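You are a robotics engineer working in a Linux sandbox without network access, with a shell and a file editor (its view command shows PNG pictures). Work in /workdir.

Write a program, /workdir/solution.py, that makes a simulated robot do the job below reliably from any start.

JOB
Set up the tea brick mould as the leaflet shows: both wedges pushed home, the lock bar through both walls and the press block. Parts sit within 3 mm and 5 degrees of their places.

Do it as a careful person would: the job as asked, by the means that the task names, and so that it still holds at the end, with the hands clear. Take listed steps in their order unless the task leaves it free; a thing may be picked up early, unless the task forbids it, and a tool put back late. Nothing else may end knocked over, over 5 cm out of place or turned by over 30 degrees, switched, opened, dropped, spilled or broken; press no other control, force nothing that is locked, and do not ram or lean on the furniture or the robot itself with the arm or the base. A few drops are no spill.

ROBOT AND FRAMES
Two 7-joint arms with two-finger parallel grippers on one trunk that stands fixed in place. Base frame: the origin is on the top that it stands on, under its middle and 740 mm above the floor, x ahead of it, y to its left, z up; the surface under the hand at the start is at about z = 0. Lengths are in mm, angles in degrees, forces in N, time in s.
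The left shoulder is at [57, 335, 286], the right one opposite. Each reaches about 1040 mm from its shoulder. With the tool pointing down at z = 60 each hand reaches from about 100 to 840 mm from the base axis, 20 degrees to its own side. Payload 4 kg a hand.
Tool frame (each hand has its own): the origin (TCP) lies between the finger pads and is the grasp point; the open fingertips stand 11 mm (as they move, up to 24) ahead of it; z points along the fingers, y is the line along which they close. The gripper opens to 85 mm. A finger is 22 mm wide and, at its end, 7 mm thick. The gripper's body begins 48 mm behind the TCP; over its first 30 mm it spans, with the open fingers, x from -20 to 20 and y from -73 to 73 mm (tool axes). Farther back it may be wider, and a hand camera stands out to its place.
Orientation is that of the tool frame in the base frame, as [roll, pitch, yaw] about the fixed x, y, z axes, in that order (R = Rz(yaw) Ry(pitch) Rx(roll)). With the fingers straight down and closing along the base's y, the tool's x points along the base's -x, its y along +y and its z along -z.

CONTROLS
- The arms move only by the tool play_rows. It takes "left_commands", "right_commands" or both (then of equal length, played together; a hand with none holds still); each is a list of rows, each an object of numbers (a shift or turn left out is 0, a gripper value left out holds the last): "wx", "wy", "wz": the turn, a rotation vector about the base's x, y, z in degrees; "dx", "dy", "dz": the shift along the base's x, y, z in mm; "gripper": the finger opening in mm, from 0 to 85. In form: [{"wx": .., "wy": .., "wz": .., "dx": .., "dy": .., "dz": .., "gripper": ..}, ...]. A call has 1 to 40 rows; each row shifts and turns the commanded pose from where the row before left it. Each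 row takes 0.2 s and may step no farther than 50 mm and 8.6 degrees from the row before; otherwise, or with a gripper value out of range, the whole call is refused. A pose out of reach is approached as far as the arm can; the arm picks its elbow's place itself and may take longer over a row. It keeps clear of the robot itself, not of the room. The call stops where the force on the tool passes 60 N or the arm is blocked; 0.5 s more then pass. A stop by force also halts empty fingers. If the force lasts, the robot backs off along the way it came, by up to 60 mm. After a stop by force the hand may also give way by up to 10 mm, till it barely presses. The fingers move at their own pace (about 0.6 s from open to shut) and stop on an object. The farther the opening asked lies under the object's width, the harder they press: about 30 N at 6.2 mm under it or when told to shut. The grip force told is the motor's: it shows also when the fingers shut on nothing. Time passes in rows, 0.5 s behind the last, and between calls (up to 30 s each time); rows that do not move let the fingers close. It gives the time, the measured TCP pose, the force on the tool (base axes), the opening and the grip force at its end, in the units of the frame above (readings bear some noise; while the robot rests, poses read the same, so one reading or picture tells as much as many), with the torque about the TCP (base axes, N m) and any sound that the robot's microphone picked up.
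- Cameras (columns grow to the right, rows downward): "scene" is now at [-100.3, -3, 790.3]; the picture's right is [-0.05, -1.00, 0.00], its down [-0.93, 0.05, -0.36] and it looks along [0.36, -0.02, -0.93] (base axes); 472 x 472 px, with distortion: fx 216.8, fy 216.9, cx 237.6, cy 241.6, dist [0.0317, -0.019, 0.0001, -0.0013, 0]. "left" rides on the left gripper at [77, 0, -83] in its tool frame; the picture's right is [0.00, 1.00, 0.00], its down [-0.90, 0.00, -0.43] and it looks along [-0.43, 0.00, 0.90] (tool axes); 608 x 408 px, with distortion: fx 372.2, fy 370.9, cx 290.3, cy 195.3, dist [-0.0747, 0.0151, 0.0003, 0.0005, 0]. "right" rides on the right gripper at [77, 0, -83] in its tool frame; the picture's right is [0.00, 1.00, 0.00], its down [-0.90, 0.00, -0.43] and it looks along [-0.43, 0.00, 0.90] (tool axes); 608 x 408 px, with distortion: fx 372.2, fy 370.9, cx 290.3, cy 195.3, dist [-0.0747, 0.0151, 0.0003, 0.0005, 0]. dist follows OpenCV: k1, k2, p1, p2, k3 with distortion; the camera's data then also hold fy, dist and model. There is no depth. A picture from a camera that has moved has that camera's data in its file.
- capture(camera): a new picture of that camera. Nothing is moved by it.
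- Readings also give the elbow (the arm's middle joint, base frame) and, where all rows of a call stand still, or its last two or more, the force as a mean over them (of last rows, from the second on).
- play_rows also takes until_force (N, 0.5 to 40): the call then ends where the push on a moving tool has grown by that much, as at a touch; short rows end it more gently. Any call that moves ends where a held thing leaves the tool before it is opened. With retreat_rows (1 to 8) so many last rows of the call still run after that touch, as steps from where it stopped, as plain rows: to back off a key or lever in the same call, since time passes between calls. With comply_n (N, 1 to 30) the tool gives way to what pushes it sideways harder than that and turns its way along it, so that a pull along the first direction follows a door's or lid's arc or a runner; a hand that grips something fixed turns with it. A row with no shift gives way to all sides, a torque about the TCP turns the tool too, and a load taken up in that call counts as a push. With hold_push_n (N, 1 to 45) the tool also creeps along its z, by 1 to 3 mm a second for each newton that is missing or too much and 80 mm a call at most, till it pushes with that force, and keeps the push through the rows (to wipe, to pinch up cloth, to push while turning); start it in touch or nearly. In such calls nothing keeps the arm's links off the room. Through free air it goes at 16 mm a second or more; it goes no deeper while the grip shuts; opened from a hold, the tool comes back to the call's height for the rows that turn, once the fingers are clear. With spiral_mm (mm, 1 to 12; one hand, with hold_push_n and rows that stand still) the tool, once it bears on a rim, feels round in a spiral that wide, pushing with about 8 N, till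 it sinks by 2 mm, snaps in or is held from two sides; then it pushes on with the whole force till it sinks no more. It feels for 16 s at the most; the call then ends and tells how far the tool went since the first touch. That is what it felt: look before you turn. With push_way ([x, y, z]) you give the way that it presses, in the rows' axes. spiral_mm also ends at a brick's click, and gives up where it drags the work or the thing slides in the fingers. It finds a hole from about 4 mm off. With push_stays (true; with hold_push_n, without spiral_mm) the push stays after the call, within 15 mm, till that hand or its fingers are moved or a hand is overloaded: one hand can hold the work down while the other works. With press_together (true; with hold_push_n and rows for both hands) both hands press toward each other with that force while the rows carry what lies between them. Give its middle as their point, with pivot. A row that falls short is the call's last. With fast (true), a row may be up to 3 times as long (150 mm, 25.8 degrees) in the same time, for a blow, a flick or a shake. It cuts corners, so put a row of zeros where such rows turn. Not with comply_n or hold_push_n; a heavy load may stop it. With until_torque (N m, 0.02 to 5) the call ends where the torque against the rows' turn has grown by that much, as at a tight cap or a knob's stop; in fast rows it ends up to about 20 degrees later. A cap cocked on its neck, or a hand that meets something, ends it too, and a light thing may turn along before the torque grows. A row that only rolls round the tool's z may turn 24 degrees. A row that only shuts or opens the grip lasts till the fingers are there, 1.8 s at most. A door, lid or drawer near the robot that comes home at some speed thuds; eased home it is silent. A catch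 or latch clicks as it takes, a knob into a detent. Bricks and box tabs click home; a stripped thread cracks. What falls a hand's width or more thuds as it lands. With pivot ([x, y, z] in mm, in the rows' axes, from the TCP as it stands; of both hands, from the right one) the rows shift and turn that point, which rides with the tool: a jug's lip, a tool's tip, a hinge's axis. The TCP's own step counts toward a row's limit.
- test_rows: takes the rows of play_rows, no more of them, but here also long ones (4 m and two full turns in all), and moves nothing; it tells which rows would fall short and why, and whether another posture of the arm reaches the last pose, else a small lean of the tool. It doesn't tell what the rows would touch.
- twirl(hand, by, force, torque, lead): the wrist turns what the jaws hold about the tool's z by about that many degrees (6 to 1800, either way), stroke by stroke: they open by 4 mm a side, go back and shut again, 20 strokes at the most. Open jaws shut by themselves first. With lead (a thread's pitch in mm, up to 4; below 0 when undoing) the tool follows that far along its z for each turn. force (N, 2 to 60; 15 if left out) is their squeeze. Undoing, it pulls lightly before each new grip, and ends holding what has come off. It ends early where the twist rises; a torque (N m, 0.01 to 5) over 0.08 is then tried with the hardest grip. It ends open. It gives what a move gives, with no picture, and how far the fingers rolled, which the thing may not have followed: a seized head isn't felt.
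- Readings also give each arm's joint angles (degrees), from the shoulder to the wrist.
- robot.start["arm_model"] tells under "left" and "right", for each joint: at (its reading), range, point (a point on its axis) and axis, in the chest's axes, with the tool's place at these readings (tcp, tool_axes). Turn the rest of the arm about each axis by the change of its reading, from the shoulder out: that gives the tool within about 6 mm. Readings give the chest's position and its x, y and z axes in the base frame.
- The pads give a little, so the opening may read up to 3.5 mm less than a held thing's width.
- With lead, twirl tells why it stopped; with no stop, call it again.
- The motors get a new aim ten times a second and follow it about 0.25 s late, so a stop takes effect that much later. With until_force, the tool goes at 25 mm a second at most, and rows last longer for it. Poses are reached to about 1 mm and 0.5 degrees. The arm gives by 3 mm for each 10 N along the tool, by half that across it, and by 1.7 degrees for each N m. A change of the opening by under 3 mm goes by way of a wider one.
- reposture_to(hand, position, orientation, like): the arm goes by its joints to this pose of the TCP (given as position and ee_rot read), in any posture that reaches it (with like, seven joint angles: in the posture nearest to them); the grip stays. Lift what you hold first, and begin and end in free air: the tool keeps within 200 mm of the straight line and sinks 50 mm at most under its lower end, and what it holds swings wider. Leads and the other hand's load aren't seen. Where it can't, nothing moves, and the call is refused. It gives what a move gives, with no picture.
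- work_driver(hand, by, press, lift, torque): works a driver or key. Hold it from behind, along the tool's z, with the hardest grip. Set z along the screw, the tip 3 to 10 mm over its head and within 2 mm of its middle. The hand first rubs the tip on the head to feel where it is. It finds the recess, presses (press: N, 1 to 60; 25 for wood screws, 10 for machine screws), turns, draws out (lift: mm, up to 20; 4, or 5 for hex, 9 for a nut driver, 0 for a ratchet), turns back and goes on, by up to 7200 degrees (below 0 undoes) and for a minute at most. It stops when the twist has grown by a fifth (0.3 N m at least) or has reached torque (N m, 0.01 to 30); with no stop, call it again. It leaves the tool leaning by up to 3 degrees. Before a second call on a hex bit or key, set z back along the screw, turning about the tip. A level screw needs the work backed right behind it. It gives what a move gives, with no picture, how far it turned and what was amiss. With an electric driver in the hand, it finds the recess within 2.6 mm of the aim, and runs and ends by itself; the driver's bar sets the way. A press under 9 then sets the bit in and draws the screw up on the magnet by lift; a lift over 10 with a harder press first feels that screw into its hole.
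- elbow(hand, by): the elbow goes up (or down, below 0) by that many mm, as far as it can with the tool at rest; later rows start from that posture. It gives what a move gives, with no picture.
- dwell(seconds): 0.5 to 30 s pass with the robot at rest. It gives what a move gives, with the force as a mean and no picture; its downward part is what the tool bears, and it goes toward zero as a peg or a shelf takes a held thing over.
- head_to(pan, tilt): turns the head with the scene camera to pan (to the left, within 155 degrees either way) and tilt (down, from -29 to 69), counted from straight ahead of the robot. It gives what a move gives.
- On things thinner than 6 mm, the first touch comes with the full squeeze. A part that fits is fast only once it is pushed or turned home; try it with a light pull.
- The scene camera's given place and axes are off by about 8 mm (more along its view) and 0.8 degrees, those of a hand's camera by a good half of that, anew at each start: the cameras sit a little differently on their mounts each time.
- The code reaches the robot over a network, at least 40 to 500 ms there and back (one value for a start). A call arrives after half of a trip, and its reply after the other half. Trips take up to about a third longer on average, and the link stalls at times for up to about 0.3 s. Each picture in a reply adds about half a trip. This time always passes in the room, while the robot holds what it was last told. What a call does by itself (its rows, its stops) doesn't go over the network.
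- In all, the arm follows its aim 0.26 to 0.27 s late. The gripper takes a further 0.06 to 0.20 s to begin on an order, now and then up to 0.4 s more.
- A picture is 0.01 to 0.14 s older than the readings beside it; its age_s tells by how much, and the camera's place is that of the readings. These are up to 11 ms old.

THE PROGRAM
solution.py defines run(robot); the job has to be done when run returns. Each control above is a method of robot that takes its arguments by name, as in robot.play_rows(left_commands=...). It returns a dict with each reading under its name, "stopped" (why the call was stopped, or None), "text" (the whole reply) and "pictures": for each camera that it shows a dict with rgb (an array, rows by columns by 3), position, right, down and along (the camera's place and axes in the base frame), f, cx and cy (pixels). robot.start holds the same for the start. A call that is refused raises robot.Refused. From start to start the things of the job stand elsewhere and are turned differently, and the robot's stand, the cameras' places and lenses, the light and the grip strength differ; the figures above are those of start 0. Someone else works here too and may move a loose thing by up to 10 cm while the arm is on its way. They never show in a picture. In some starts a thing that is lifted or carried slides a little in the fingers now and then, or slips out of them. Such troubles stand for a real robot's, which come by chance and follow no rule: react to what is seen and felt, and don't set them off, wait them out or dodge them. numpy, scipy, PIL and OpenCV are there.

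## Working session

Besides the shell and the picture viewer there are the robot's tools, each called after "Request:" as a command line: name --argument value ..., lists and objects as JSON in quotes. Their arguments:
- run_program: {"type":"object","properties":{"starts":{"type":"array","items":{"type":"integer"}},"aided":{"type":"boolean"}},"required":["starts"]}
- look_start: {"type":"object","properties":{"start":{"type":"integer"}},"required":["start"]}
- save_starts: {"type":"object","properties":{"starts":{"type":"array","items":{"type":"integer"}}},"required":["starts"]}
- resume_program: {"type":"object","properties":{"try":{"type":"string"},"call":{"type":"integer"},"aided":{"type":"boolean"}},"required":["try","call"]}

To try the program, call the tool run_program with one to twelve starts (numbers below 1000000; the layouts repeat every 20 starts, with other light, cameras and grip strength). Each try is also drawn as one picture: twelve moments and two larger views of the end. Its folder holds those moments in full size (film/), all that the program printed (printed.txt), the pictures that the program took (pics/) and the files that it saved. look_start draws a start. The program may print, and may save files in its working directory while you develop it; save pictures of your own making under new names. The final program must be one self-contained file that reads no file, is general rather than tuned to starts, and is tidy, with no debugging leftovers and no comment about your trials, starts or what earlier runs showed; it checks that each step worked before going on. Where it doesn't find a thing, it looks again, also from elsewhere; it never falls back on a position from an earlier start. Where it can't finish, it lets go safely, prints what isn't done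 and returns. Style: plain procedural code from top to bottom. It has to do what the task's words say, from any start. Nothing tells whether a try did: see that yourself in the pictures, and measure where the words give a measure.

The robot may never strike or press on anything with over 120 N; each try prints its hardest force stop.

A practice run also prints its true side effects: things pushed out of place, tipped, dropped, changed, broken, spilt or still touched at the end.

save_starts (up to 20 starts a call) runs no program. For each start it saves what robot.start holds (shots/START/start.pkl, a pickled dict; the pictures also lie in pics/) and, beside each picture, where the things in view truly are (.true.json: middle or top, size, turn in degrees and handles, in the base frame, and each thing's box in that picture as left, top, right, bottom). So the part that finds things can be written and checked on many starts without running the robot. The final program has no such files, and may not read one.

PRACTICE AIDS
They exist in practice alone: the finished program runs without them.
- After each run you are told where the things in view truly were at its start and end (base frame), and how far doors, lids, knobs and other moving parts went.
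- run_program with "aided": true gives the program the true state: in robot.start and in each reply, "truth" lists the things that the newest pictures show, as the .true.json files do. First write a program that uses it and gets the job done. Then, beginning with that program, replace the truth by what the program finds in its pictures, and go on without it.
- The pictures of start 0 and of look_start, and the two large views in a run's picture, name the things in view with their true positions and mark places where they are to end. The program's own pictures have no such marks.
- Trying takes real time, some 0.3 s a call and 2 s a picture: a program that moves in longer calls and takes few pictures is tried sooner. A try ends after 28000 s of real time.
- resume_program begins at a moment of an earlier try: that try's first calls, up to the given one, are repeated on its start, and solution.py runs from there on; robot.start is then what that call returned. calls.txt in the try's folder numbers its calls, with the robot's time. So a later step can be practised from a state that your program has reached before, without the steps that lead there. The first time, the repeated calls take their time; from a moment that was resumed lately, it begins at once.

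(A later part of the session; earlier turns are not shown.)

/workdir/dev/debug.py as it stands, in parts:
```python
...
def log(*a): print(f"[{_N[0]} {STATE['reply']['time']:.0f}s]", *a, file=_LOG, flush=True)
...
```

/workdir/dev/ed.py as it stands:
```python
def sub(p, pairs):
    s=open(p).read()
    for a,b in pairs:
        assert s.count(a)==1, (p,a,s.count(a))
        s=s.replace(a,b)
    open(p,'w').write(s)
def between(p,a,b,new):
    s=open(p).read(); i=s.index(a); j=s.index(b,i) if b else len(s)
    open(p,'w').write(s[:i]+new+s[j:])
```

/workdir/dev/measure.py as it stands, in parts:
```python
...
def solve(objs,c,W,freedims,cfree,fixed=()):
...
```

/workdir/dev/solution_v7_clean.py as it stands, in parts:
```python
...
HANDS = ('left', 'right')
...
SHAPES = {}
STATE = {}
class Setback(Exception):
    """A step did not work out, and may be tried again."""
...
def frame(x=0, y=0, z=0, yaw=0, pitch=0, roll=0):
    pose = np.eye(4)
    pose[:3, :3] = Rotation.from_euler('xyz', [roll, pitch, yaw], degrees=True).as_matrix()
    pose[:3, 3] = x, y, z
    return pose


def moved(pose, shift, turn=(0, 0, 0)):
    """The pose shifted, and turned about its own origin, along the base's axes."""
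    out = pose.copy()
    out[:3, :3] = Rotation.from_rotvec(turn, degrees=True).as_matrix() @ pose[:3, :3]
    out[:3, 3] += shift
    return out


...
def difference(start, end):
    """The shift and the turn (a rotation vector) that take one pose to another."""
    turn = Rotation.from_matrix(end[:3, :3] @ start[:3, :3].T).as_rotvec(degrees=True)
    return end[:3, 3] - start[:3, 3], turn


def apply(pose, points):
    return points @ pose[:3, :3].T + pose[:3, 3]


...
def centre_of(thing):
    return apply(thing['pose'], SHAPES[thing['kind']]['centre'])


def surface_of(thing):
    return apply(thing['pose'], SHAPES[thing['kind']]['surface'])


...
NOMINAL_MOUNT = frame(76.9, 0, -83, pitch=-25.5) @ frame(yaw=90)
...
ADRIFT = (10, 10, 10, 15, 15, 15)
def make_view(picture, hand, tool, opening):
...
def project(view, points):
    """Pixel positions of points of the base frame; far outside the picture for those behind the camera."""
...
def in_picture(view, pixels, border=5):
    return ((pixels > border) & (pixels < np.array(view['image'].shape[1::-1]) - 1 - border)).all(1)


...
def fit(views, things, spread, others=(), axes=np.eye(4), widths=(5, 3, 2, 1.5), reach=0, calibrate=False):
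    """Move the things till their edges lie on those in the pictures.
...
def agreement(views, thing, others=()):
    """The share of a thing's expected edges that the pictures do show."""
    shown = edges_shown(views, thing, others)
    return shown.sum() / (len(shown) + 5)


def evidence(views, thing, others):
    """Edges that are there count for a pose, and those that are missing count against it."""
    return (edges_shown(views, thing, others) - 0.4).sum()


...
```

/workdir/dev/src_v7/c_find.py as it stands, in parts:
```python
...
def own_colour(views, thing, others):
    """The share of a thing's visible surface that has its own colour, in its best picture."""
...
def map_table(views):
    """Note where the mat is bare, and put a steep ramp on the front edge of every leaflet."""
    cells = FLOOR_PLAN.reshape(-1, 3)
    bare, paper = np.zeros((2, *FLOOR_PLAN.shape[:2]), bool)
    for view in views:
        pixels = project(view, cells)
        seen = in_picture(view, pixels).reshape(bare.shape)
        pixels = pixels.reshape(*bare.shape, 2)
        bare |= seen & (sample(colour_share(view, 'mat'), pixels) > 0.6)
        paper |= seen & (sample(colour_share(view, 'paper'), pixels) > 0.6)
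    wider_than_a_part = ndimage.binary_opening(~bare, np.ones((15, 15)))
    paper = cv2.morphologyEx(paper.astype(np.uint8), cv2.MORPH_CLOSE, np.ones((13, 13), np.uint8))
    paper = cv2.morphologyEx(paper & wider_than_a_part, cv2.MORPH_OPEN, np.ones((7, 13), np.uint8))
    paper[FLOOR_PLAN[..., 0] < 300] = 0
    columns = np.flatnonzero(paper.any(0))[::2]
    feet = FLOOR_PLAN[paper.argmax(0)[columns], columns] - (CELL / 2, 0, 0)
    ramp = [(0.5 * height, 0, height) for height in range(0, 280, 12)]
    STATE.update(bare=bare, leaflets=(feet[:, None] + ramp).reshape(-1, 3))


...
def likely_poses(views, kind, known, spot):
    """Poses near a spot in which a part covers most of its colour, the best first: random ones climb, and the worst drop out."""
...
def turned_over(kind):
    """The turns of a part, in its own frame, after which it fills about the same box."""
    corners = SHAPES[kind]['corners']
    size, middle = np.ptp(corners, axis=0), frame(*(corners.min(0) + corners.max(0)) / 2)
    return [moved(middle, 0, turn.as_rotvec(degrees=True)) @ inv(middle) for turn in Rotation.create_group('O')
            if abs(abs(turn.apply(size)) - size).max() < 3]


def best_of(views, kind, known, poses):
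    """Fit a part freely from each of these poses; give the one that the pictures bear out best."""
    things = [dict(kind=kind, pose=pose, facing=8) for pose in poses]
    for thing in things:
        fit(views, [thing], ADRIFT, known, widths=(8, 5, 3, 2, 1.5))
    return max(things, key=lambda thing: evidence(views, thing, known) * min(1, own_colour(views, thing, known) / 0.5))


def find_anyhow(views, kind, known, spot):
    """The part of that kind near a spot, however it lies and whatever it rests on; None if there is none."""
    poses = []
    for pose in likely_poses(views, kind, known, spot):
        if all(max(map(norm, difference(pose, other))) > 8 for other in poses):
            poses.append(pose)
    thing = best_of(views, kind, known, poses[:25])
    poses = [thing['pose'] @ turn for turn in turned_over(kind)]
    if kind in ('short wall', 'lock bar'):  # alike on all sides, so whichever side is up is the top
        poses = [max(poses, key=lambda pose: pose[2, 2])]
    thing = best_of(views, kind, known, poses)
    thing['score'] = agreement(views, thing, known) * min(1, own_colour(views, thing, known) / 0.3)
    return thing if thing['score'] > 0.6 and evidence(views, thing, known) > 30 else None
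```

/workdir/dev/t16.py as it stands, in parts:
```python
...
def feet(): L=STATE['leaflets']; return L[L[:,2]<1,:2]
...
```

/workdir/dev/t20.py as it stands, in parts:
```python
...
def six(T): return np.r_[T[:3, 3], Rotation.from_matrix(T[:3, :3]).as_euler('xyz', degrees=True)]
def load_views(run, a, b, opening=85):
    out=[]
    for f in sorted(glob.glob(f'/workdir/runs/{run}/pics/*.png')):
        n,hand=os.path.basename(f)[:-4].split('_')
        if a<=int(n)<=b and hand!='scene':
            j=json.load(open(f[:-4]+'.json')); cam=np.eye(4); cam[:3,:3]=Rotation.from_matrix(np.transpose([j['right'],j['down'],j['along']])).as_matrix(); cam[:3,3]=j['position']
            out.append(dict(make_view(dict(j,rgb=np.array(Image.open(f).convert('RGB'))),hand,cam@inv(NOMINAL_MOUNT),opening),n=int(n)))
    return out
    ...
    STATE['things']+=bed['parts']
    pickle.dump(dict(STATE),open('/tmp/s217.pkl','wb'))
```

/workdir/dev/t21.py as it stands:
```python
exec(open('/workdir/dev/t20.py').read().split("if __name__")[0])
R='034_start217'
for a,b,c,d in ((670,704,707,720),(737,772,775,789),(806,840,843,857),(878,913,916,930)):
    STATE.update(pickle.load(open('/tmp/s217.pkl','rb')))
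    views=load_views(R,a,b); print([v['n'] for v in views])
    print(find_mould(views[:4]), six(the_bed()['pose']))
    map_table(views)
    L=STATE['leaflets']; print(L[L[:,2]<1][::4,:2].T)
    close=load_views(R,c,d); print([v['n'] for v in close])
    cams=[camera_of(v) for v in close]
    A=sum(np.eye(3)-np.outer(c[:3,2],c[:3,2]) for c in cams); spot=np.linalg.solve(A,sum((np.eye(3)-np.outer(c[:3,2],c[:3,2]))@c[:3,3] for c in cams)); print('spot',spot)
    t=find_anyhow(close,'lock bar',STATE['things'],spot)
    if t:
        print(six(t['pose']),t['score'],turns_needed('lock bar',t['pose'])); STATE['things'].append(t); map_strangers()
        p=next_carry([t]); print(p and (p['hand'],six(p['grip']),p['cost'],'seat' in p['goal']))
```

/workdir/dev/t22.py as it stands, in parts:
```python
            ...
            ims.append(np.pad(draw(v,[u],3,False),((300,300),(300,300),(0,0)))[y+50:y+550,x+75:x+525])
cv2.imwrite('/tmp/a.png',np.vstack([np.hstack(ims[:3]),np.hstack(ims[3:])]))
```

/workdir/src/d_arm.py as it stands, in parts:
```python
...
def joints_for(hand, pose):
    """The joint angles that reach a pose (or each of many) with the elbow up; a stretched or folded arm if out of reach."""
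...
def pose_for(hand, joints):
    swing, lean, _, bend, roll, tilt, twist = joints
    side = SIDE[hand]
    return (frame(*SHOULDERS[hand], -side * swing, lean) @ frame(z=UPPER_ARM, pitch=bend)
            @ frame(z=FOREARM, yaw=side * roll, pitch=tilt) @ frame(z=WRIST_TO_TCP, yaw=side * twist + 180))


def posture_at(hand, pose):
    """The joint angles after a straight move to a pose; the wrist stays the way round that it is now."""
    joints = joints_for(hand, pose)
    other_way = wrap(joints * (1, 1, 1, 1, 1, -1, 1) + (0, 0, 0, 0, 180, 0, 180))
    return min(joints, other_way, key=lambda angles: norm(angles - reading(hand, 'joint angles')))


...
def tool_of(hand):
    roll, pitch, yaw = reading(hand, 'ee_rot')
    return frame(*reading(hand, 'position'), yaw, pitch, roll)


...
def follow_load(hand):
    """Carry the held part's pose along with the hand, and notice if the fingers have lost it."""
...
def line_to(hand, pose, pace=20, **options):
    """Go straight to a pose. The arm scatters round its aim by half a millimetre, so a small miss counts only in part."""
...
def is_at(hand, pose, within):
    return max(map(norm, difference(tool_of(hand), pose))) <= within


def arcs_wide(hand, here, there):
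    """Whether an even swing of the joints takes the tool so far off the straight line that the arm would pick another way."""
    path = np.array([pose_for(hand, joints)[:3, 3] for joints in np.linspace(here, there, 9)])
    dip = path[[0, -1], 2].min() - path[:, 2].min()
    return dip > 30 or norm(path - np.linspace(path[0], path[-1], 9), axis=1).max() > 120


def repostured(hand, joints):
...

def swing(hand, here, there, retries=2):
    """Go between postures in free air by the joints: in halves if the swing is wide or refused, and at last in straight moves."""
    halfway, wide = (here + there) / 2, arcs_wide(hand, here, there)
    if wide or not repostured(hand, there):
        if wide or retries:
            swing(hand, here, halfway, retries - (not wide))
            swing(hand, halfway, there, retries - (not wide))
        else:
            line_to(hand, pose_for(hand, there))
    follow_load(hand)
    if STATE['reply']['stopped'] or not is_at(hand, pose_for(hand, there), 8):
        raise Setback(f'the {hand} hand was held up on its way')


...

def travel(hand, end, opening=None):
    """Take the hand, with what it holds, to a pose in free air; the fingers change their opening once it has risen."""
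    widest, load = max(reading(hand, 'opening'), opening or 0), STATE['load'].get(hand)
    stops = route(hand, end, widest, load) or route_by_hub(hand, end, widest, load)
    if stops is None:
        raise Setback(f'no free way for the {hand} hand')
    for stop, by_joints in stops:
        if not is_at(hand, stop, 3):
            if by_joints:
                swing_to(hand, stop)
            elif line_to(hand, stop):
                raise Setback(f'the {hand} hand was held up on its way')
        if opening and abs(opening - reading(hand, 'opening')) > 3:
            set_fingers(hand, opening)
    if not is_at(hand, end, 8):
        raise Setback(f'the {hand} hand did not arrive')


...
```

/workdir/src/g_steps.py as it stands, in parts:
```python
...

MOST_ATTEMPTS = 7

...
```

```bash
cd /workdir && cat > dev/t25.py <<'EOF'
exec(open('/workdir/dev/t20.py').read().split("if __name__")[0])
np.set_printoptions(precision=2)
R=sys.argv[1]
D=pickle.load(open(f'runs/{R}/views.pkl','rb'))
files=load_views(R,1,70)
for v,f in list(zip(D['views'],files))[:12]:
    j=v['pic']; cam=np.eye(4); cam[:3,:3]=np.transpose([j['right'],j['down'],j['along']]); cam[:3,3]=j['position']
    print(v['n'],f['n'],v['hand'],np.concatenate(difference(NOMINAL_MOUNT,inv(v['tool'])@cam)),np.concatenate(difference(v['tool'],f['tool'])), abs(cv2.imdecode(j['rgb'],1).astype(float)-f['image']).mean())
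print([np.concatenate(difference(NOMINAL_MOUNT, D['state']['mount'][h])) for h in HANDS])
EOF
export OMP_NUM_THREADS=1 OPENBLAS_NUM_THREADS=1; python dev/t25.py 032_start121; python dev/t24.py 032_start121 032_start122
```

```text
5 7 left [ 0.66 -0.74  0.71 -0.07 -0.01  0.04] [ 0.84  0.69 -0.43 -0.06  0.01 -0.06] 0.9918403088909359
7 10 left [ 0.95 -0.92  1.15 -0.13 -0.11  0.  ] [ 1.09  0.74 -0.66 -0.12  0.11 -0.05] 1.1179591946401237
9 13 right [ 0.07  0.23  0.42 -0.13 -0.1   0.  ] [ 0.02 -0.42 -0.29 -0.12  0.1  -0.05] 1.46660765901379
11 16 right [ 0.33  0.46  0.16 -0.05 -0.06  0.05] [ 0.26 -0.45  0.   -0.03  0.06 -0.07] 1.5098293862385035
14 20 right [-0.01 -0.22 -0.13 -0.08  0.05  0.09] [ 0.21 -0.12  0.07 -0.03  0.09 -0.09] 1.273488659482471
16 23 right [-0.04  0.42 -0.03 -0.08 -0.04  0.08] [-0.1  -0.43  0.09 -0.08  0.04 -0.08] 1.1006161549194589
18 25 right [-0.14  0.12  0.23  0.03 -0.1   0.1 ] [-0.2  -0.21 -0.1  -0.07  0.08 -0.1 ] 1.4963838524259767
20 28 right [-0.04  0.14  0.2   0.07 -0.04  0.09] [-0.02 -0.12 -0.14 -0.07  0.04 -0.09] 1.3524226113139242
25 35 left [ 1.1   0.8   0.2   0.03 -0.03  0.07] [ 0.92  0.84 -0.15 -0.03  0.03 -0.07] 1.133069616346612
27 38 left [ 1.01 -0.7   0.53 -0.04 -0.01  0.02] [ 1.    0.67 -0.52 -0.04  0.01 -0.02] 0.936841454751127
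29 41 left [-1.23 -0.92  0.27 -0.06  0.11  0.03] [ 1.13  0.81 -0.41 -0.09  0.09 -0.03] 0.9791763364358209
31 44 left [-0.33  0.96  0.6   0.07  0.    0.03] [ 0.69  0.53 -0.6  -0.06  0.04 -0.03] 0.9862769600811296
[array([ 2.01, -3.53,  2.12, -0.34, -0.6 ,  0.03]), array([-2.73, -0.79,  2.68, -0.37, -0.28, -0.13])]
032_start121 [311.2  29.   87.4] 0.83 0.78 0.91 0.82 0.35 0.69 0.78 0.49 0.85 0.81 0.67 0.82 [ 1.2 -3.1  1.3 -0.3 -0.4  0.1] [-1.6  0.4  2.6 -0.1 -0.3 -0.1]
032_start121 [311.4  29.1  87.4] 0.78 0.79 0.91 0.82 0.29 0.61 0.83 0.55 0.84 0.85 0.78 0.81 [ 1.3 -3.1  1.3 -0.3 -0.4  0.1] [-1.6  1.2  3.1 -0.1 -0.4  0. ]
r [-1.6 -1.6] r [-0.1 -1.4] r [-0.1 -0.3] r [-0.9  0.1] l [ 0.1 -0.1] l [0.  0.1] l [0.2 0.3] l [-0.1  0.1] 
032_start122 [ 330.9 -111.9  106.9] 0.00 0.79 0.84 0.79 0.47 0.66 0.87 0.72 0.67 0.74 0.59 0.66 [-5.  -1.2  3.2  0.3 -0.  -0.5] [-0.8  0.5  2.5  0.6 -0.2 -0.1]
032_start122 [ 330.6 -111.9  106.9] 0.00 0.79 0.84 0.79 0.63 0.76 0.86 0.81 0.51 0.53 0.53 0.66 [-5.1 -1.5  4.6  0.2 -0.1 -0.6] [-0.7  0.1  2.5  0.6 -0.3 -0.1]
r [-0.7 -0.2] r [-0.4 -0. ] r [-0.   0.1] r [-0.3  0. ] l [ 0.7 -0.1] l [0.7 0.1] l [0.7 0.2] l [ 0.3 -0.4] 
```

```bash
cd /workdir && python - <<'EOF'
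s=open('dev/t20.py').read()
s=s.replace("cam@inv(NOMINAL_MOUNT),opening)","moved(cam@inv(NOMINAL_MOUNT),-OFF[hand]),opening)").replace("def load_views","OFF={'left':np.array([1.25,-1.05,-0.4]),'right':np.array([-0.2,0,0.])}\ndef load_views")
open('dev/t20.py','w').write(s)
EOF
export OMP_NUM_THREADS=1 OPENBLAS_NUM_THREADS=1; python dev/t24.py 034_start217 | tail -2; python dev/t20.py | tail -1; python dev/t21.py | grep -v '^ *\[\[\|^    \|^ \['; python dev/t22.py
```

```text
034_start217 [183.5   7.3  11.7] 0.88 0.83 0.86 0.85 0.86 0.80 0.80 0.81 0.84 0.81 0.84 0.82 [ 2.  -1.7 -6.6  0.   0.1  0. ] [-2.5 -0.9  4.9 -0.3  0.1 -0.1]
r [0.  0.1] r [0.3 0. ] r [ 0.2 -0.1] r [ 0.  -0.2] l [0.  0.1] l [-0.4 -0.1] l [-0.   0.1] l [-0.2  0.1] 
lock bar [374.2 -54.7  -0.2   0.   -0.   23.3]
[670, 672, 675, 677, 680, 682, 684, 686, 688, 690, 692, 694, 696, 700, 702, 704]
True [183.7   7.3  -0.2   0.    0.   11.8]
[707, 709, 711, 716, 718, 720]
spot [341.7 -66.    3.2]
[ 356.7  -59.7   -0.    -2.2    0.1 -154.1] 0.8288625271559377 0
('left', array([ 20. ,   0. ,  26.7, 180. ,  -0.1,   0. ]), np.float64(1.7463868082355836), True)
[737, 739, 743, 745, 748, 750, 752, 754, 756, 758, 760, 762, 764, 768, 770, 772]
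True [184.2   7.5  -0.2   0.    0.   12.5]
[775, 777, 779, 785, 787, 789]
spot [305.4   6.    3.6]
[ 342.7   29.2   -0.7  -12.9   -0.2 -153.6] 0.6749921689717515 0
None
[806, 808, 811, 813, 816, 818, 820, 822, 824, 826, 828, 830, 833, 836, 838, 840]
True [183.6   7.5  -0.2   0.    0.   11.9]
[843, 845, 847, 853, 855, 857]
spot [317.9   5.8   4.1]
[ 346.2   24.6   -0.9  -13.9   -0.2 -149.9] 0.6833182752079159 0
None
[878, 880, 884, 886, 889, 891, 893, 895, 897, 899, 901, 903, 906, 909, 911, 913]
True [183.6   7.6  -0.2   0.    0.   11.8]
[916, 918, 920, 926, 928, 930]
spot [329.7  -0.3   3.9]
[353.1  18.6  -1.1  15.2   0.1  34.1] 0.716143237107377 0
None
[ 356.8  -59.8   -0.    -1.5    0.  -154.2] 629.7902800176214 0.8545910789410726 0.60864437 [np.float64(0.78), np.float64(0.85), np.float64(0.78), np.float64(0.83), np.float64(0.92), np.float64(0.87)]
[ 356.8  -60.    -0.2    0.     0.  -154.2] 646.4033695386383 0.8659460372658265 0.61310965 [np.float64(0.82), np.float64(0.88), np.float64(0.73), np.float64(0.87), np.float64(0.91), np.float64(0.88)]
[ 356.8  -60.    -0.     0.1    0.1 -154.2] 652.5139981715007
[343.9  27.2  -0.5   0.6   0.   26.4] 628.7743284234709 0.8535270104366649 0.55472606 [np.float64(0.9), np.float64(0.9), np.float64(0.73), np.float64(0.83), np.float64(0.89), np.float64(0.78)]
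[343.9  27.   -0.2   0.    0.   26.4] 624.733145768559 0.8509291424826642 0.542171 [np.float64(0.89), np.float64(0.9), np.float64(0.8), np.float64(0.84), np.float64(0.88), np.float64(0.71)]
[343.9  27.2  -0.5   0.6   0.1  26.4] 629.8010739165516
[ 346.4   24.1    0.8  -13.3   -0.2 -150. ] 282.4460224539656 0.626166147140295 0.77601314 [np.float64(0.58), np.float64(0.84), np.float64(0.45), np.float64(0.83), np.float64(0.59), np.float64(0.53)]
[ 347.6   22.5   -0.2   -0.    -0.  -149.9] 683.3852365504544 0.8912654913846101 0.5700959 [np.float64(0.88), np.float64(0.92), np.float64(0.87), np.float64(0.91), np.float64(0.89), np.float64(0.79)]
[ 347.5   22.6   -0.1   -0.7   -0.1 -149.9] 689.1346673988477
[354.7  16.4  -0.4   0.7   0.   34.1] 674.0204537209794 0.8845136652638641 0.5846179 [np.float64(0.86), np.float64(0.92), np.float64(0.85), np.float64(0.89), np.float64(0.88), np.float64(0.81)]
[354.7  16.3  -0.2   0.    0.   34.1] 663.7143824888774 0.8770831885283903 0.5807581 [np.float64(0.84), np.float64(0.9), np.float64(0.86), np.float64(0.91), np.float64(0.89), np.float64(0.77)]
[354.7  16.4  -0.4   0.7   0.   34.1] 675.1985650067411
```

```bash
cd /workdir && grep -l "find_anyhow" dev/*.py; for f in $(grep -l "find_anyhow" dev/t*.py | grep -v t21); do echo "== $f"; cat $f; done; grep -c "slipped" runs/0[23]*/log.txt | grep -v ":0"
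```

```text
dev/solution_v7_clean.py
dev/stress.py
dev/stress2.py
dev/t21.py
runs/020_start26/log.txt:6
runs/020_start28/log.txt:5
runs/021_start38/log.txt:2
runs/023_start51/log.txt:4
runs/024_start63/log.txt:2
runs/024_start68/log.txt:6
runs/024_start75/log.txt:6
runs/026_start68/log.txt:5
runs/026_start75/log.txt:1
runs/027_start80/log.txt:2
runs/027_start81/log.txt:7
runs/027_start83/log.txt:2
runs/029_start93/log.txt:2
runs/029_start96/log.txt:10
runs/029_start97/log.txt:6
runs/029_start98/log.txt:5
runs/031_start115/log.txt:2
runs/032_start120/log.txt:4
```

```bash
cd /workdir && cat dev/stress2.py; ls dev; grep -l "find_fallen\|likely_poses" dev/t*.py; ls runs/0[23]*/views.pkl | wc -l
```

```text
# deliberate drops over and beside the mould (development only)
import os
_rng = np.random.default_rng(int.from_bytes(os.urandom(4), 'big'))
_carry, _dropped = carry, []
def carry(plan):
    kind, hand = plan['thing']['kind'], plan['hand']
    step = parts_done()
    if 'seat' in plan['goal'] and step not in _dropped:
        _dropped.append(step)
        if _rng.random() < _CHANCE:
            end = way_in(kind, plan['goal'], plan['grip'])[0]
            back = unit((tool_of(hand) - end)[:3, 3] * (1, 1, 0))
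            shift, turn = difference(tool_of(hand), end); f = _rng.uniform(0, 1) ** 1.3
            pose = moved(tool_of(hand), f * shift + (0, 0, (1 - f) * max(shift[2], 0) * _rng.uniform(0.3, 1) + _rng.uniform(5, 25)), f * turn + _rng.normal(0, 5, 3))
            if route(hand, pose, plan['width'], STATE['load'][hand]) and leeway(hand, pose) > 0:
                travel(hand, pose)
                log('######## DROP', kind, _six(inv(the_bed()['pose']) @ plan['thing']['pose']))
                del STATE['load'][hand]; STATE['dropped'].add(kind); STATE['things'] = without(STATE['things'], plan['thing'])
                set_fingers(hand, plan['width'] + 7)
                raise Setback('deliberate drop')
    return _carry(plan)
_CHANCE = 0.5
_trace('find_anyhow', lambda r, v, k, known, spot: f"{k} spot {spot} " + (f"{_six(r['pose'])} {r['score']:.2f}" if r else 'None') + ' truth ' + str([(t['centre'], t['yaw'], t['tilt']) for t in STATE['truth'] or [] if NAMES_.get(t['name']) == k]) + (f" middle {middle_of(r)}" if r else ''))
NAMES_ = {'iron mould bed': 'bed', 'brass pattern plate': 'plate', 'long mould wall': 'long wall', 'short mould wall': 'short wall', 'dark wedge': 'wedge', 'press block': 'press block', 'steel lock bar': 'lock bar'}
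_ff = find_fallen
def find_fallen(views, kind):
    _STATES['fallen', _N[0]] = dict(_state(), kind=kind, n_views=len(views))
    return _ff(views, kind)
_exp.py
_resume.py
col.pkl
data.py
debug.py
ed.py
g1.py
geo.py
handlook.py
kin.py
lib0.py
m1.pkl
m2.pkl
m2.py
measure.py
mkresume.py
one_part.py
pull.py
rest.py
sheet.py
show.py
slips.py
sol_020.py
sol_021.py
solution_v7_clean.py
src_v1
src_v2
src_v3
src_v4
src_v5
src_v6
src_v7
stress.py
stress2.py
survey_fit.pkl
t1.py
t10.py
t11.py
t12.py
t13.py
t14.py
t15.py
t16.py
t17.py
t18.py
t19.py
t2.py
t20.py
t21.py
t22.py
t23.py
t24.py
t25.py
t3.py
t4.py
t5.py
t6.py
t7.py
t8.py
t9.py
w1.py
w2.py
x_bar.py
x_drag.py
x_self.py
85
```

```bash
cd /workdir && cat > dev/t26.py <<'EOF'
# collects the cases of find_anyhow from debug runs
exec(open('/workdir/dev/t20.py').read().split("if __name__")[0])
import re
cases=[]
for f in sorted(glob.glob('runs/0[23]*/views.pkl')):
    run=f.split('/')[1]
    if int(run[:3])<23: continue
    ns=[int(m) for m in re.findall(r'\[(\d+) \d+s\] look_again',open(f'runs/{run}/log.txt').read())]
    if not ns: continue
    D=pickle.load(open(f,'rb')); V=D['views']
    for i,v in enumerate(V):
        if v['n'] in ns and 'things' in v and v['tool'][2,3]<380:
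            t=v['things'][-1]; c=centre_of(t); group=[]
            for w in V[max(0,i-5):i+1][::-1]:
                cam=w['tool']@NOMINAL_MOUNT; l=apply(inv(cam),c)
                if norm(l[:2])<75 and l[2]<470 and abs(w['tool'][2,3]-415)>2: group.append(w)
                else: break
            if len(group)>=2 and not t['placed']:
                cams=[w['tool']@NOMINAL_MOUNT for w in group]
                A=sum(np.eye(3)-np.outer(c[:3,2],c[:3,2]) for c in cams); spot=np.linalg.solve(A,sum((np.eye(3)-np.outer(c[:3,2],c[:3,2]))@c[:3,3] for c in cams))
                if norm(spot-c)<70: cases.append(dict(run=run,n=v['n'],views=group[::-1],things=v['things'],mount=v['mount'],spot=spot))
pickle.dump(cases,open('dev/fallen_cases.pkl','wb'))
import collections
print(len(cases),collections.Counter(c['things'][-1]['kind'] for c in cases))
EOF
export OMP_NUM_THREADS=1 OPENBLAS_NUM_THREADS=1; python dev/t26.py
python - <<'EOF'
exec(open('dev/ed.py').read())
sub('src/c_find.py',[('''def best_of(views''','''def tilted(kind):
    """Small turns of a part about its own axes. Its shaded sides lack its colour, so by colour alone it may seem to lean."""
    centre = frame(*SHAPES[kind]['centre'])
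    return [moved(centre, 0, angle * axis) @ inv(centre) for axis in np.eye(3) for angle in (-15, 15)]


def best_of(views'''),
('''    poses = [thing['pose'] @ turn for turn in turned_over(kind)]
''','''    thing = best_of(views, kind, known, [thing['pose'] @ turn for turn in (np.eye(4), *tilted(kind))])
    poses = [thing['pose'] @ turn for turn in turned_over(kind)]
''')])
EOF
python dev/t21.py | grep -v '^ *\[\[\|^    \|^ \['
```

```text
187 Counter({'wedge': 44, 'short wall': 40, 'plate': 37, 'long wall': 32, 'lock bar': 20, 'press block': 14})
[670, 672, 675, 677, 680, 682, 684, 686, 688, 690, 692, 694, 696, 700, 702, 704]
True [183.7   7.3  -0.2   0.    0.   11.8]
[707, 709, 711, 716, 718, 720]
spot [341.7 -66.    3.2]
[ 356.7  -59.7   -0.    -2.     0.  -154.1] 0.8394459564286276 0
('left', array([ 20. ,   0. ,  26.7, 180. ,  -0. ,   0. ]), np.float64(1.7268300417618982), True)
[737, 739, 743, 745, 748, 750, 752, 754, 756, 758, 760, 762, 764, 768, 770, 772]
True [184.2   7.5  -0.2   0.    0.   12.5]
[775, 777, 779, 785, 787, 789]
spot [305.4   6.    3.6]
[ 342.7   29.1   -0.7  -13.    -0.3 -153.6] 0.6737790540487166 0
None
[806, 808, 811, 813, 816, 818, 820, 822, 824, 826, 828, 830, 833, 836, 838, 840]
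True [183.6   7.5  -0.2   0.    0.   11.9]
[843, 845, 847, 853, 855, 857]
spot [317.9   5.8   4.1]
[ 346.2   24.6   -0.9  -14.    -0.1 -149.9] 0.6923639031097734 0
None
[878, 880, 884, 886, 889, 891, 893, 895, 897, 899, 901, 903, 906, 909, 911, 913]
True [183.6   7.6  -0.2   0.    0.   11.8]
[916, 918, 920, 926, 928, 930]
spot [329.7  -0.3   3.9]
[353.1  18.6  -1.1  15.2   0.1  34. ] 0.7156798607956867 0
None
```

```bash
cd /workdir && cp dev/src_v7/c_find.py src/c_find.py && python - <<'EOF'
exec(open('dev/ed.py').read())
s=open('src/c_find.py').read()
i=s.index('def best_of(views')
s=s[:i]+'''def free_fits(views, kind, known, poses):
    """Fit a part freely from each of these poses."""
    for pose in poses:
        thing = dict(kind=kind, pose=pose, facing=8)
        fit(views, [thing], ADRIFT, known, widths=(8, 5, 3, 2, 1.5))
        yield thing


def level_fits(views, thing, known):
    """Fit a part with one of its axes held level, as it is when an edge rests on the table. Shade can feign a tilt."""
    centre = frame(*centre_of(thing))
    for x, y, z in thing['pose'][:3, :3].T:
        if abs(z) < 0.5:
            heading = frame(yaw=np.degrees(np.arctan2(y, x)))
            trial = dict(thing, pose=moved(centre, 0, np.degrees(np.arcsin(z)) * heading[:3, 1]) @ inv(centre) @ thing['pose'])
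            fit(views, [trial], (10, 10, 10, 15, 0.01, 15), known, axes=heading)
            yield trial


def find_anyhow(views, kind, known, spot):
    """The part of that kind near a spot, however it lies and whatever it rests on; None if there is none."""
    def merit(thing):
        return evidence(views, thing, known) * min(1, own_colour(views, thing, known) / 0.5)

    poses = []
    for pose in likely_poses(views, kind, known, spot):
        if all(max(map(norm, difference(pose, other))) > 8 for other in poses):
            poses.append(pose)
    thing = max(free_fits(views, kind, known, poses[:25]), key=merit)
    poses = [thing['pose'] @ turn for turn in turned_over(kind)]
    if kind in ('short wall', 'lock bar'):  # alike on all sides, so whichever side is up is the top
        poses = [max(poses, key=lambda pose: pose[2, 2])]
    thing = max(free_fits(views, kind, known, poses), key=merit)
    thing = max([thing, *level_fits(views, thing, known)], key=merit)
    thing['score'] = agreement(views, thing, known) * min(1, own_colour(views, thing, known) / 0.3)
    return thing if thing['score'] > 0.6 and evidence(views, thing, known) > 30 else None


'''
open('src/c_find.py','w').write(s)
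EOF
tail -c 200 dev/src_v7/c_find.py | od -c | tail -3
export OMP_NUM_THREADS=1 OPENBLAS_NUM_THREADS=1
cat > dev/t27.py <<'EOF'
exec(open('/workdir/dev/t20.py').read().split("if __name__")[0])
for c in pickle.load(open('dev/fallen_cases.pkl','rb')):
    STATE['mount']=c['mount']; known=c['things'][:-1]; t=c['things'][-1]
    views=[make_view(dict(v['pic'],rgb=cv2.imdecode(v['pic']['rgb'],1)),v['hand'],v['tool'],v['opening']) for v in c['views']]
    merit=lambda t: evidence(views, t, known) * min(1, own_colour(views, t, known) / 0.5)
    u=max([t,*level_fits(views,t,known)],key=merit)
    d=[norm(x) for x in difference(t['pose'],u['pose'])]
    tilt=lambda t: np.degrees(np.arccos(abs(t['pose'][2,:3]).max()))
    if d[1]>2 or t['kind']=='lock bar': print(c['run'],c['n'],t['kind'],len(views),'merit %.0f -> %.0f'%(merit(t),merit(u)),'agree %.2f -> %.2f'%(agreement(views,t,known),agreement(views,u,known)),'tilt %.1f -> %.1f'%(tilt(t),tilt(u)),'low %.1f'%surface_of(u)[:,2].min(),np.round(d,1))
EOF
(python dev/t21.py | grep -v '^ *\[\[\|^    \|^ \[' > /tmp/o1) & python dev/t27.py; wait; cat /tmp/o1
```

```text
0000260   k   n   o   w   n   )       >       3   0       e   l   s   e
0000300       N   o   n   e  \n  \n  \n
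0000310
[670, 672, 675, 677, 680, 682, 684, 686, 688, 690, 692, 694, 696, 700, 702, 704]
True [183.7   7.3  -0.2   0.    0.   11.8]
[707, 709, 711, 716, 718, 720]
spot [341.7 -66.    3.2]
[ 356.8  -60.    -0.     0.     0.1 -154.2] 0.8692894125615614 0
('right', array([-20. ,   0. ,  26.7, 180. ,   0.1, 180. ]), np.float64(1.5320024108304198), True)
[737, 739, 743, 745, 748, 750, 752, 754, 756, 758, 760, 762, 764, 768, 770, 772]
True [184.2   7.5  -0.2   0.    0.   12.5]
[775, 777, 779, 785, 787, 789]
spot [305.4   6.    3.6]
[ 343.9   27.1   -0.5   -0.    -0.1 -153.6] 0.8507495772807895 0
('left', array([ 20. ,   0. ,  26.7, 180. ,   0.1,   0. ]), np.float64(1.5339781416141287), True)
[806, 808, 811, 813, 816, 818, 820, 822, 824, 826, 828, 830, 833, 836, 838, 840]
True [183.6   7.5  -0.2   0.    0.   11.9]
[843, 845, 847, 853, 855, 857]
spot [317.9   5.8   4.1]
[ 347.6   22.5   -0.1   -0.    -0.  -149.9] 0.8921927791144019 0
('left', array([-20. ,   0. ,  26.7, 180. ,  -0. , 180. ]), np.float64(1.5298627777877722), True)
[878, 880, 884, 886, 889, 891, 893, 895, 897, 899, 901, 903, 906, 909, 911, 913]
True [183.6   7.6  -0.2   0.    0.   11.8]
[916, 918, 920, 926, 928, 930]
spot [329.7  -0.3   3.9]
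[354.8  16.3  -0.4   0.    0.   34.1] 0.8817031645727512 0
('left', array([ 20. ,   0. ,  26.7, 180. ,  -0. ,   0. ]), np.float64(1.5294265425283136), True)Traceback (most recent call last):
  File "/workdir/dev/t27.py", line 4, in <module>
    views=[make_view(dict(v['pic'],rgb=cv2.imdecode(v['pic']['rgb'],1)),v['hand'],v['tool'],v['opening']) for v in c['views']]
                                       ~~~~~~~~~~~~^^^^^^^^^^^^^^^^^^^
cv2.error: OpenCV(4.12.0) /io/opencv/modules/imgcodecs/src/loadsave.cpp:1268: error: (-215:Assertion failed) buf.checkVector(1, CV_8U) > 0 in function 'imdecode_'
```

```bash
cd /workdir && export OMP_NUM_THREADS=1 OPENBLAS_NUM_THREADS=1; sed -i "s/rgb=cv2.imdecode(v\['pic'\]\['rgb'\],1))/rgb=v['pic']['rgb'] if v['pic']['rgb'].ndim==3 else cv2.imdecode(v['pic']['rgb'],1))/" dev/t27.py; python dev/t27.py
```

```text
024_start60 1117 lock bar 6 merit 405 -> 513 agree 0.69 -> 0.77 tilt 17.0 -> 10.2 low -0.5 [ 1.7 14.1]
024_start60 1180 lock bar 6 merit 371 -> 707 agree 0.69 -> 0.91 tilt 14.1 -> 0.0 low -0.3 [ 2.5 14.1]
024_start60 1244 lock bar 6 merit 458 -> 640 agree 0.73 -> 0.86 tilt 15.1 -> 0.0 low -0.2 [ 0.9 15.1]
024_start60 1313 lock bar 6 merit 410 -> 655 agree 0.70 -> 0.87 tilt 12.8 -> 0.0 low -0.4 [ 0.8 12.8]
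024_start60 1376 lock bar 6 merit 376 -> 675 agree 0.70 -> 0.88 tilt 14.5 -> 0.0 low -0.7 [ 2.4 14.5]
024_start68 1208 lock bar 6 merit 590 -> 590 agree 0.83 -> 0.83 tilt 1.1 -> 1.1 low -0.3 [0. 0.]
024_start68 1271 lock bar 6 merit 567 -> 567 agree 0.81 -> 0.81 tilt 1.0 -> 1.0 low -0.5 [0. 0.]
024_start68 1334 lock bar 6 merit 607 -> 608 agree 0.84 -> 0.84 tilt 0.6 -> 0.1 low -0.4 [0.1 0.6]
024_start68 1397 lock bar 6 merit 725 -> 725 agree 0.92 -> 0.92 tilt 0.6 -> 0.6 low -0.5 [0. 0.]
024_start68 1461 lock bar 6 merit 281 -> 602 agree 0.60 -> 0.85 tilt 17.7 -> 0.1 low -0.4 [ 3.2 17.7]
024_start68 1528 lock bar 6 merit 626 -> 626 agree 0.85 -> 0.85 tilt 1.2 -> 1.2 low -0.5 [0. 0.]
024_start70 329 short wall 6 merit 168 -> 211 agree 0.69 -> 0.80 tilt 7.9 -> 0.1 low 25.3 [5.2 7.9]
024_start70 381 short wall 6 merit 185 -> 205 agree 0.72 -> 0.79 tilt 8.0 -> 0.5 low 25.1 [5.1 8.1]
024_start70 433 short wall 6 merit 179 -> 208 agree 0.71 -> 0.79 tilt 6.7 -> 0.1 low 25.3 [0.9 6.7]
024_start70 485 short wall 6 merit 207 -> 217 agree 0.74 -> 0.79 tilt 7.8 -> 0.3 low 25.1 [5.1 7.8]
024_start70 589 short wall 6 merit 167 -> 178 agree 0.69 -> 0.72 tilt 7.2 -> 0.8 low 25.4 [0.7 7.2]
024_start72 885 lock bar 6 merit 354 -> 594 agree 0.67 -> 0.83 tilt 16.2 -> 0.0 low -0.8 [ 1.3 16.2]
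024_start72 948 lock bar 6 merit 592 -> 592 agree 0.84 -> 0.84 tilt 0.8 -> 0.8 low -0.8 [0. 0.]
024_start72 1011 lock bar 6 merit 581 -> 617 agree 0.87 -> 0.86 tilt 3.4 -> 0.1 low -0.6 [0.6 3.4]
027_start81 384 lock bar 6 merit 548 -> 548 agree 0.80 -> 0.80 tilt 0.5 -> 0.5 low -0.4 [0. 0.]
027_start81 450 lock bar 6 merit 538 -> 538 agree 0.79 -> 0.79 tilt 0.7 -> 0.7 low -0.1 [0. 0.]
029_start96 547 lock bar 6 merit 663 -> 664 agree 0.87 -> 0.88 tilt 0.3 -> 0.3 low -0.5 [0.  0.1]
030_start95 247 lock bar 6 merit 606 -> 606 agree 0.84 -> 0.84 tilt 1.1 -> 1.1 low -0.4 [0.  0.1]
031_start102 594 lock bar 6 merit 361 -> 529 agree 0.66 -> 0.78 tilt 20.0 -> 18.9 low -0.1 [1.3 6.7]
031_start103 536 lock bar 6 merit 568 -> 568 agree 0.81 -> 0.81 tilt 0.9 -> 0.9 low -0.8 [0. 0.]
```

```bash
cd /workdir && python - <<'EOF'
import json,glob
for n in range(20):
    for f in glob.glob(f'shots/{n}/pics/*.true.json')[:3]:
        for t in json.load(open(f))['things']:
            if 'leaflet' in t['name'] and 'scene' in f: print(n,t['name'],t['centre'],t.get('size'),t['yaw'])
EOF
```

```text
0 brick mould leaflet [544.0, 60.0, 133.0] [420.0, 193.0, 265.0] -90.0
1 brick mould leaflet [555.0, -46.0, 133.0] [420.0, 193.0, 265.0] -92.0
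2 brick mould leaflet [598.0, -72.0, 133.0] [420.0, 193.0, 265.0] -88.0
2 tea flask leaflet [539.0, -800.0, 133.0] [420.0, 193.0, 265.0] -90.0
3 tea flask leaflet [539.0, -300.0, 133.0] [420.0, 193.0, 265.0] -90.0
4 brick mould leaflet [580.0, 55.0, 133.0] [420.0, 193.0, 265.0] -83.0
5 brick mould leaflet [598.0, -107.0, 133.0] [420.0, 193.0, 265.0] -90.0
6 brick mould leaflet [595.0, 45.0, 133.0] [420.0, 193.0, 265.0] -91.0
7 brick mould leaflet [544.0, 60.0, 133.0] [420.0, 193.0, 265.0] -90.0
8 brick mould leaflet [568.0, -145.0, 133.0] [420.0, 193.0, 265.0] -97.0
9 brick mould leaflet [575.0, 37.0, 133.0] [420.0, 193.0, 265.0] -85.0
10 brick mould leaflet [592.0, 165.0, 133.0] [420.0, 193.0, 265.0] -89.0
11 brick mould leaflet [581.0, -6.0, 133.0] [420.0, 193.0, 265.0] -91.0
12 brick mould leaflet [594.0, 10.0, 133.0] [420.0, 193.0, 265.0] -90.0
13 brick mould leaflet [565.0, -113.0, 133.0] [420.0, 193.0, 265.0] -89.0
14 brick mould leaflet [600.0, -119.0, 133.0] [420.0, 193.0, 265.0] -90.0
15 brick mould leaflet [538.0, -47.0, 133.0] [420.0, 193.0, 265.0] -92.0
16 brick mould leaflet [600.0, -53.0, 133.0] [420.0, 193.0, 265.0] -92.0
17 brick mould leaflet [561.0, -72.0, 133.0] [420.0, 193.0, 265.0] -87.0
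18 brick mould leaflet [544.0, 65.0, 133.0] [420.0, 193.0, 265.0] -88.0
19 brick mould leaflet [487.0, 142.0, 133.0] [420.0, 193.0, 265.0] -89.0
```

```bash
cd /workdir && cat > dev/t28.py <<'EOF'
exec(open('/workdir/dev/t20.py').read().split("if __name__")[0])
STATE.update(pickle.load(open('/tmp/s217.pkl','rb')))
T=frame(561,-72,0,3); ims=[]
for v in load_views('034_start217',0,0)+load_views('034_start217',247,278):
    im=np.ascontiguousarray(np.clip(view_im:=v['image'],0,255).astype(np.uint8)[:,:,::-1]); n=0
    for s,col in ((0.36,(0,0,255)),(0.5,(0,200,0)),(0.6,(255,0,0))):
        for y in (-210,210):
            px=project(v,apply(T,np.array([(-96.5+s*z,y,z) for z in range(0,266,12)])))
            n+=in_picture(v,px).sum()
            for q in px: cv2.circle(im,tuple(q.astype(int)),2,col,-1)
    cv2.putText(im,str(v['n']),(5,20),0,0.7,(0,0,255),2); ims.append((n,im))
ims=[im for n,im in sorted(ims,key=lambda x:-x[0])[:3]]
j=json.load(open('runs/034_start217/pics/000_scene.json')); cam=np.eye(4); cam[:3,:3]=np.transpose([j['right'],j['down'],j['along']]); cam[:3,3]=j['position']
STATE['mount']['scene']=np.eye(4); v=make_view(dict(j,rgb=np.array(Image.open('runs/034_start217/pics/000_scene.png').convert('RGB'))),'scene',cam,85)
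im=cv2.resize(cv2.imread('runs/034_start217/pics/000_scene.png'),None,fx=3,fy=3,interpolation=cv2.INTER_CUBIC)
for s,col in ((0.36,(0,0,255)),(0.5,(0,200,0)),(0.6,(255,0,0))):
    for y in (-210,210):
        for q in project(v,apply(T,np.array([(-96.5+s*z,y,z) for z in np.linspace(0,265,8)])))*3+1: cv2.circle(im,tuple(q.astype(int)),2,col,-1)
ims.append(im[200:608,450:1058])
cv2.imwrite('/tmp/a.png',np.vstack([np.hstack(ims[:2]),np.hstack(ims[2:])]))
EOF
python dev/t28.py
```

```text
(no output)
```

View /tmp/a.png

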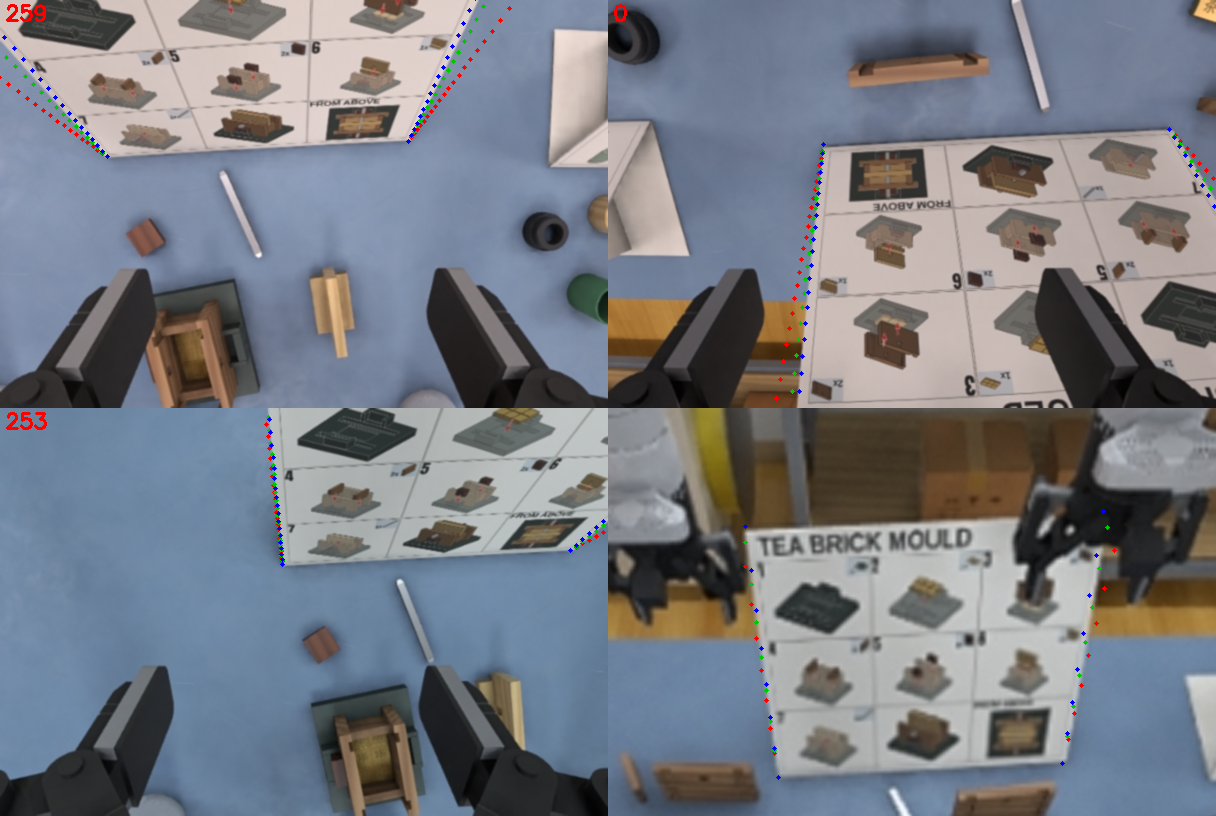

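```bash
cd /workdir && python - <<'EOF'
exec(open('dev/ed.py').read())
sub('src/c_find.py',[('''    """Note where the mat is bare, and put a steep ramp on the front edge of every leaflet."""''','''    """Note where the mat is bare, and put the shape of a tent card behind the front edge of every leaflet."""'''),
('''    ramp = [(0.5 * height, 0, height) for height in range(0, 280, 12)]
    STATE.update(bare=bare, leaflets=(feet[:, None] + ramp).reshape(-1, 3))''','''    tent = np.vstack([np.linspace((0, 0, 0), (138, 0, 276), 24), np.linspace((165, 0, 276), (200, 0, 0), 12)])
    STATE.update(bare=bare, leaflets=(feet[:, None] + tent).reshape(-1, 3))''')])
sub('src/g_steps.py',[('MOST_ATTEMPTS = 7','MOST_ATTEMPTS = 10')])
between('src/d_arm.py','def swing(hand','def travel(','''def swing_between(hand, here, there, retries=2):
    """Change posture in free air by the joints: in halves if the swing is wide or refused, and at last in straight moves."""
    wide = arcs_wide(hand, here, there)
    if wide or not repostured(hand, there):
        if wide or retries:
            for half in itertools.pairwise(np.linspace(here, there, 3)):
                swing_between(hand, *half, retries if wide else retries - 1)
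        else:
            line_to(hand, pose_for(hand, there))
    follow_load(hand)
    if STATE['reply']['stopped'] or not is_at(hand, pose_for(hand, there), 8):
        raise Setback(f'the {hand} hand was held up on its way')


def swing_to(hand, pose):
    swing_between(hand, posture_at(hand, tool_of(hand)), joints_for(hand, pose))


''')
EOF
python --version; export OMP_NUM_THREADS=1 OPENBLAS_NUM_THREADS=1; (python dev/t4.py 0 1 2 3 4 5 6 7 8 9 > /tmp/o1 2>&1) & python dev/t4.py 10 11 12 13 14 15 16 17 18 19 > /tmp/o2 2>&1; wait; cat /tmp/o1 /tmp/o2
```

```text
Python 3.13.15
0 68  pl:r0t0h120/3 lo:r-1t0h159/3 lo:r-1t0h159/3 sh:l-1t0h136/4 sh:r1t10h139/3R-5 we:r1t0h143/3 we:l3t40h150/5>r1t0h143/4 pr:l-0t0h158/3 lo:r2t0h133/3
1 20  pl:r0t0h120/3 lo:l-1t0h159/3 lo:l-1t0h159/3 sh:l-1t0h136/5 sh:r3t10h139/3 we:l1t0h143/4 we:r1t0h143/3 pr:l-1t0h158/3 lo:l2t0h133/4
2 26  pl:r0t0h120/3 lo:r-1t0h159/3 lo:l-1t0h159/3 sh:l-1t0h136/4 sh:r4t25h143/3 we:l1t0h143/4 we:l11t10h139/3 pr:l1t10h158/4 lo:l2t0h133/3
3 29  pl:l0t0h120/3>r3t20h120/3 lo:r1t25h157/3 lo:l5t30h157/5 sh:l3t20h141/4 sh:l4t20h141/5 we:l2t10h143/3 we:l12t25h141/4 pr:r1t20h157/4 lo:l3t10h136/3
4 42  pl:r1t0h120/3 lo:l-1t0h159/3 lo:l-1t0h159/4 sh:r-1t0h136/4 sh:l1t20h121/4>l-1t0h136/4 we:l1t0h143/4 we:l1t0h143/4 pr:l-1t0h158/3 lo:r2t0h133/4
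5 17  pl:r0t0h120/3 lo:r-1t0h159/3 lo:l-1t0h159/5 sh:l-1t0h136/4 sh:l-1t0h136/4 we:l1t0h143/4 we:l1t0h146/3 pr:r1t10h158/4 lo:l2t0h133/3
6 32  pl:r0t0h120/3 lo:l-1t0h159/3 lo:l-1t0h159/4 sh:r-1t0h136/4 sh:r1t10h136/3 we:r1t0h143/3 we:l5t50h120/5>l1t0h143/3 pr:l-1t0h158/3 lo:l2t0h133/4
7 42  pl:r3t0h120/4 lo:l-1t0h159/3 lo:r-1t0h159/3 sh:l-1t0h136/4 sh:r-1t0h136/4 we:l1t0h143/3 we:r1t0h143/3 pr:l4t25h180/6 lo:r2t0h150/3
8 19  pl:r0t0h120/3 lo:l-1t0h159/3 lo:l-1t0h159/4 sh:l-1t0h136/4 sh:r-1t0h136/4 we:l1t0h143/4 we:l2t30h121/4>l1t0h143/4 pr:l-1t0h158/4 lo:l2t0h133/3
9 19  pl:r0t0h120/3 lo:l-1t0h159/3 lo:l-1t0h159/4 sh:r-1t0h136/4 sh:r-1t0h136/4 we:l1t0h143/3 we:l2t0h143/4 pr:l-1t0h158/4 lo:l2t0h133/5
10 17  pl:r2t0h120/4 lo:r-1t0h159/3 lo:l1t10h159/4 sh:r-1t0h136/4 sh:l2t10h139/4 we:l1t0h143/3 we:r2t10h143/3 pr:l1t0h158/3 lo:l2t0h133/4
11 18  pl:r0t0h120/3 lo:l-1t0h159/3 lo:l-1t0h159/3 sh:l-1t0h136/4 sh:r-1t0h136/5 we:l1t0h143/4 we:l2t10h143/3 pr:l-1t0h158/3 lo:l2t0h133/4
12 26  pl:r0t0h120/3 lo:l-1t0h159/3 lo:l-1t0h159/3 sh:r-1t0h136/4 sh:r1t10h139/4 we:l1t0h143/3 we:l4t0h149/3 pr:l-1t0h158/4 lo:l2t0h133/3
13 20  pl:r0t0h120/3 lo:l-1t0h159/3 lo:l-1t0h159/4 sh:l-1t0h136/4 sh:l-1t0h136/4 we:l1t0h143/4 we:r1t0h143/3 pr:l-1t0h158/3 lo:l2t0h133/4
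14 18  pl:l0t0h120/3 lo:r-1t0h159/3 lo:l-1t0h159/4 sh:l-1t0h136/4 sh:l-1t0h136/5 we:r1t0h143/3 we:r2t0h143/4 pr:l0t0h158/3 lo:r2t0h133/3
15 20  pl:r1t0h120/4 lo:l-1t0h159/3 lo:l-1t0h159/3 sh:r-1t0h136/4 sh:r-1t0h136/4 we:r1t0h143/3 we:r3t20h142/4 pr:l-1t0h158/3 lo:l2t0h136/3R-10
16 18  pl:r0t0h120/3 lo:r-1t0h159/3 lo:l-1t0h159/4 sh:l-1t0h136/4 sh:l-1t0h136/5 we:l1t0h143/3 we:r3t20h142/3 pr:l-0t10h158/5 lo:l2t0h133/3
17 33  pl:r0t0h120/3 lo:l-1t0h159/3 lo:l-1t0h159/4 sh:l-1t0h136/4 sh:l4t10h139/4 we:r1t0h143/3 we:l3t40h120/6>l1t0h143/3 pr:l-1t0h158/3 lo:l2t0h133/3
18 20  pl:r0t0h120/3 lo:l-1t0h159/3 lo:l-1t0h159/3 sh:l-1t0h136/3 sh:r3t10h139/4 we:l1t0h143/4 we:l2t10h143/4 pr:l7t40h155/4 lo:r2t0h133/3
19 23  pl:r4t20h120/4 lo:l-1t0h159/3 lo:l-1t0h159/3 sh:l-0t0h136/4 sh:l1t10h136/4 we:r1t0h143/6 we:r2t0h143/4 pr:l-1t0h158/3 lo:l2t0h133/3
```

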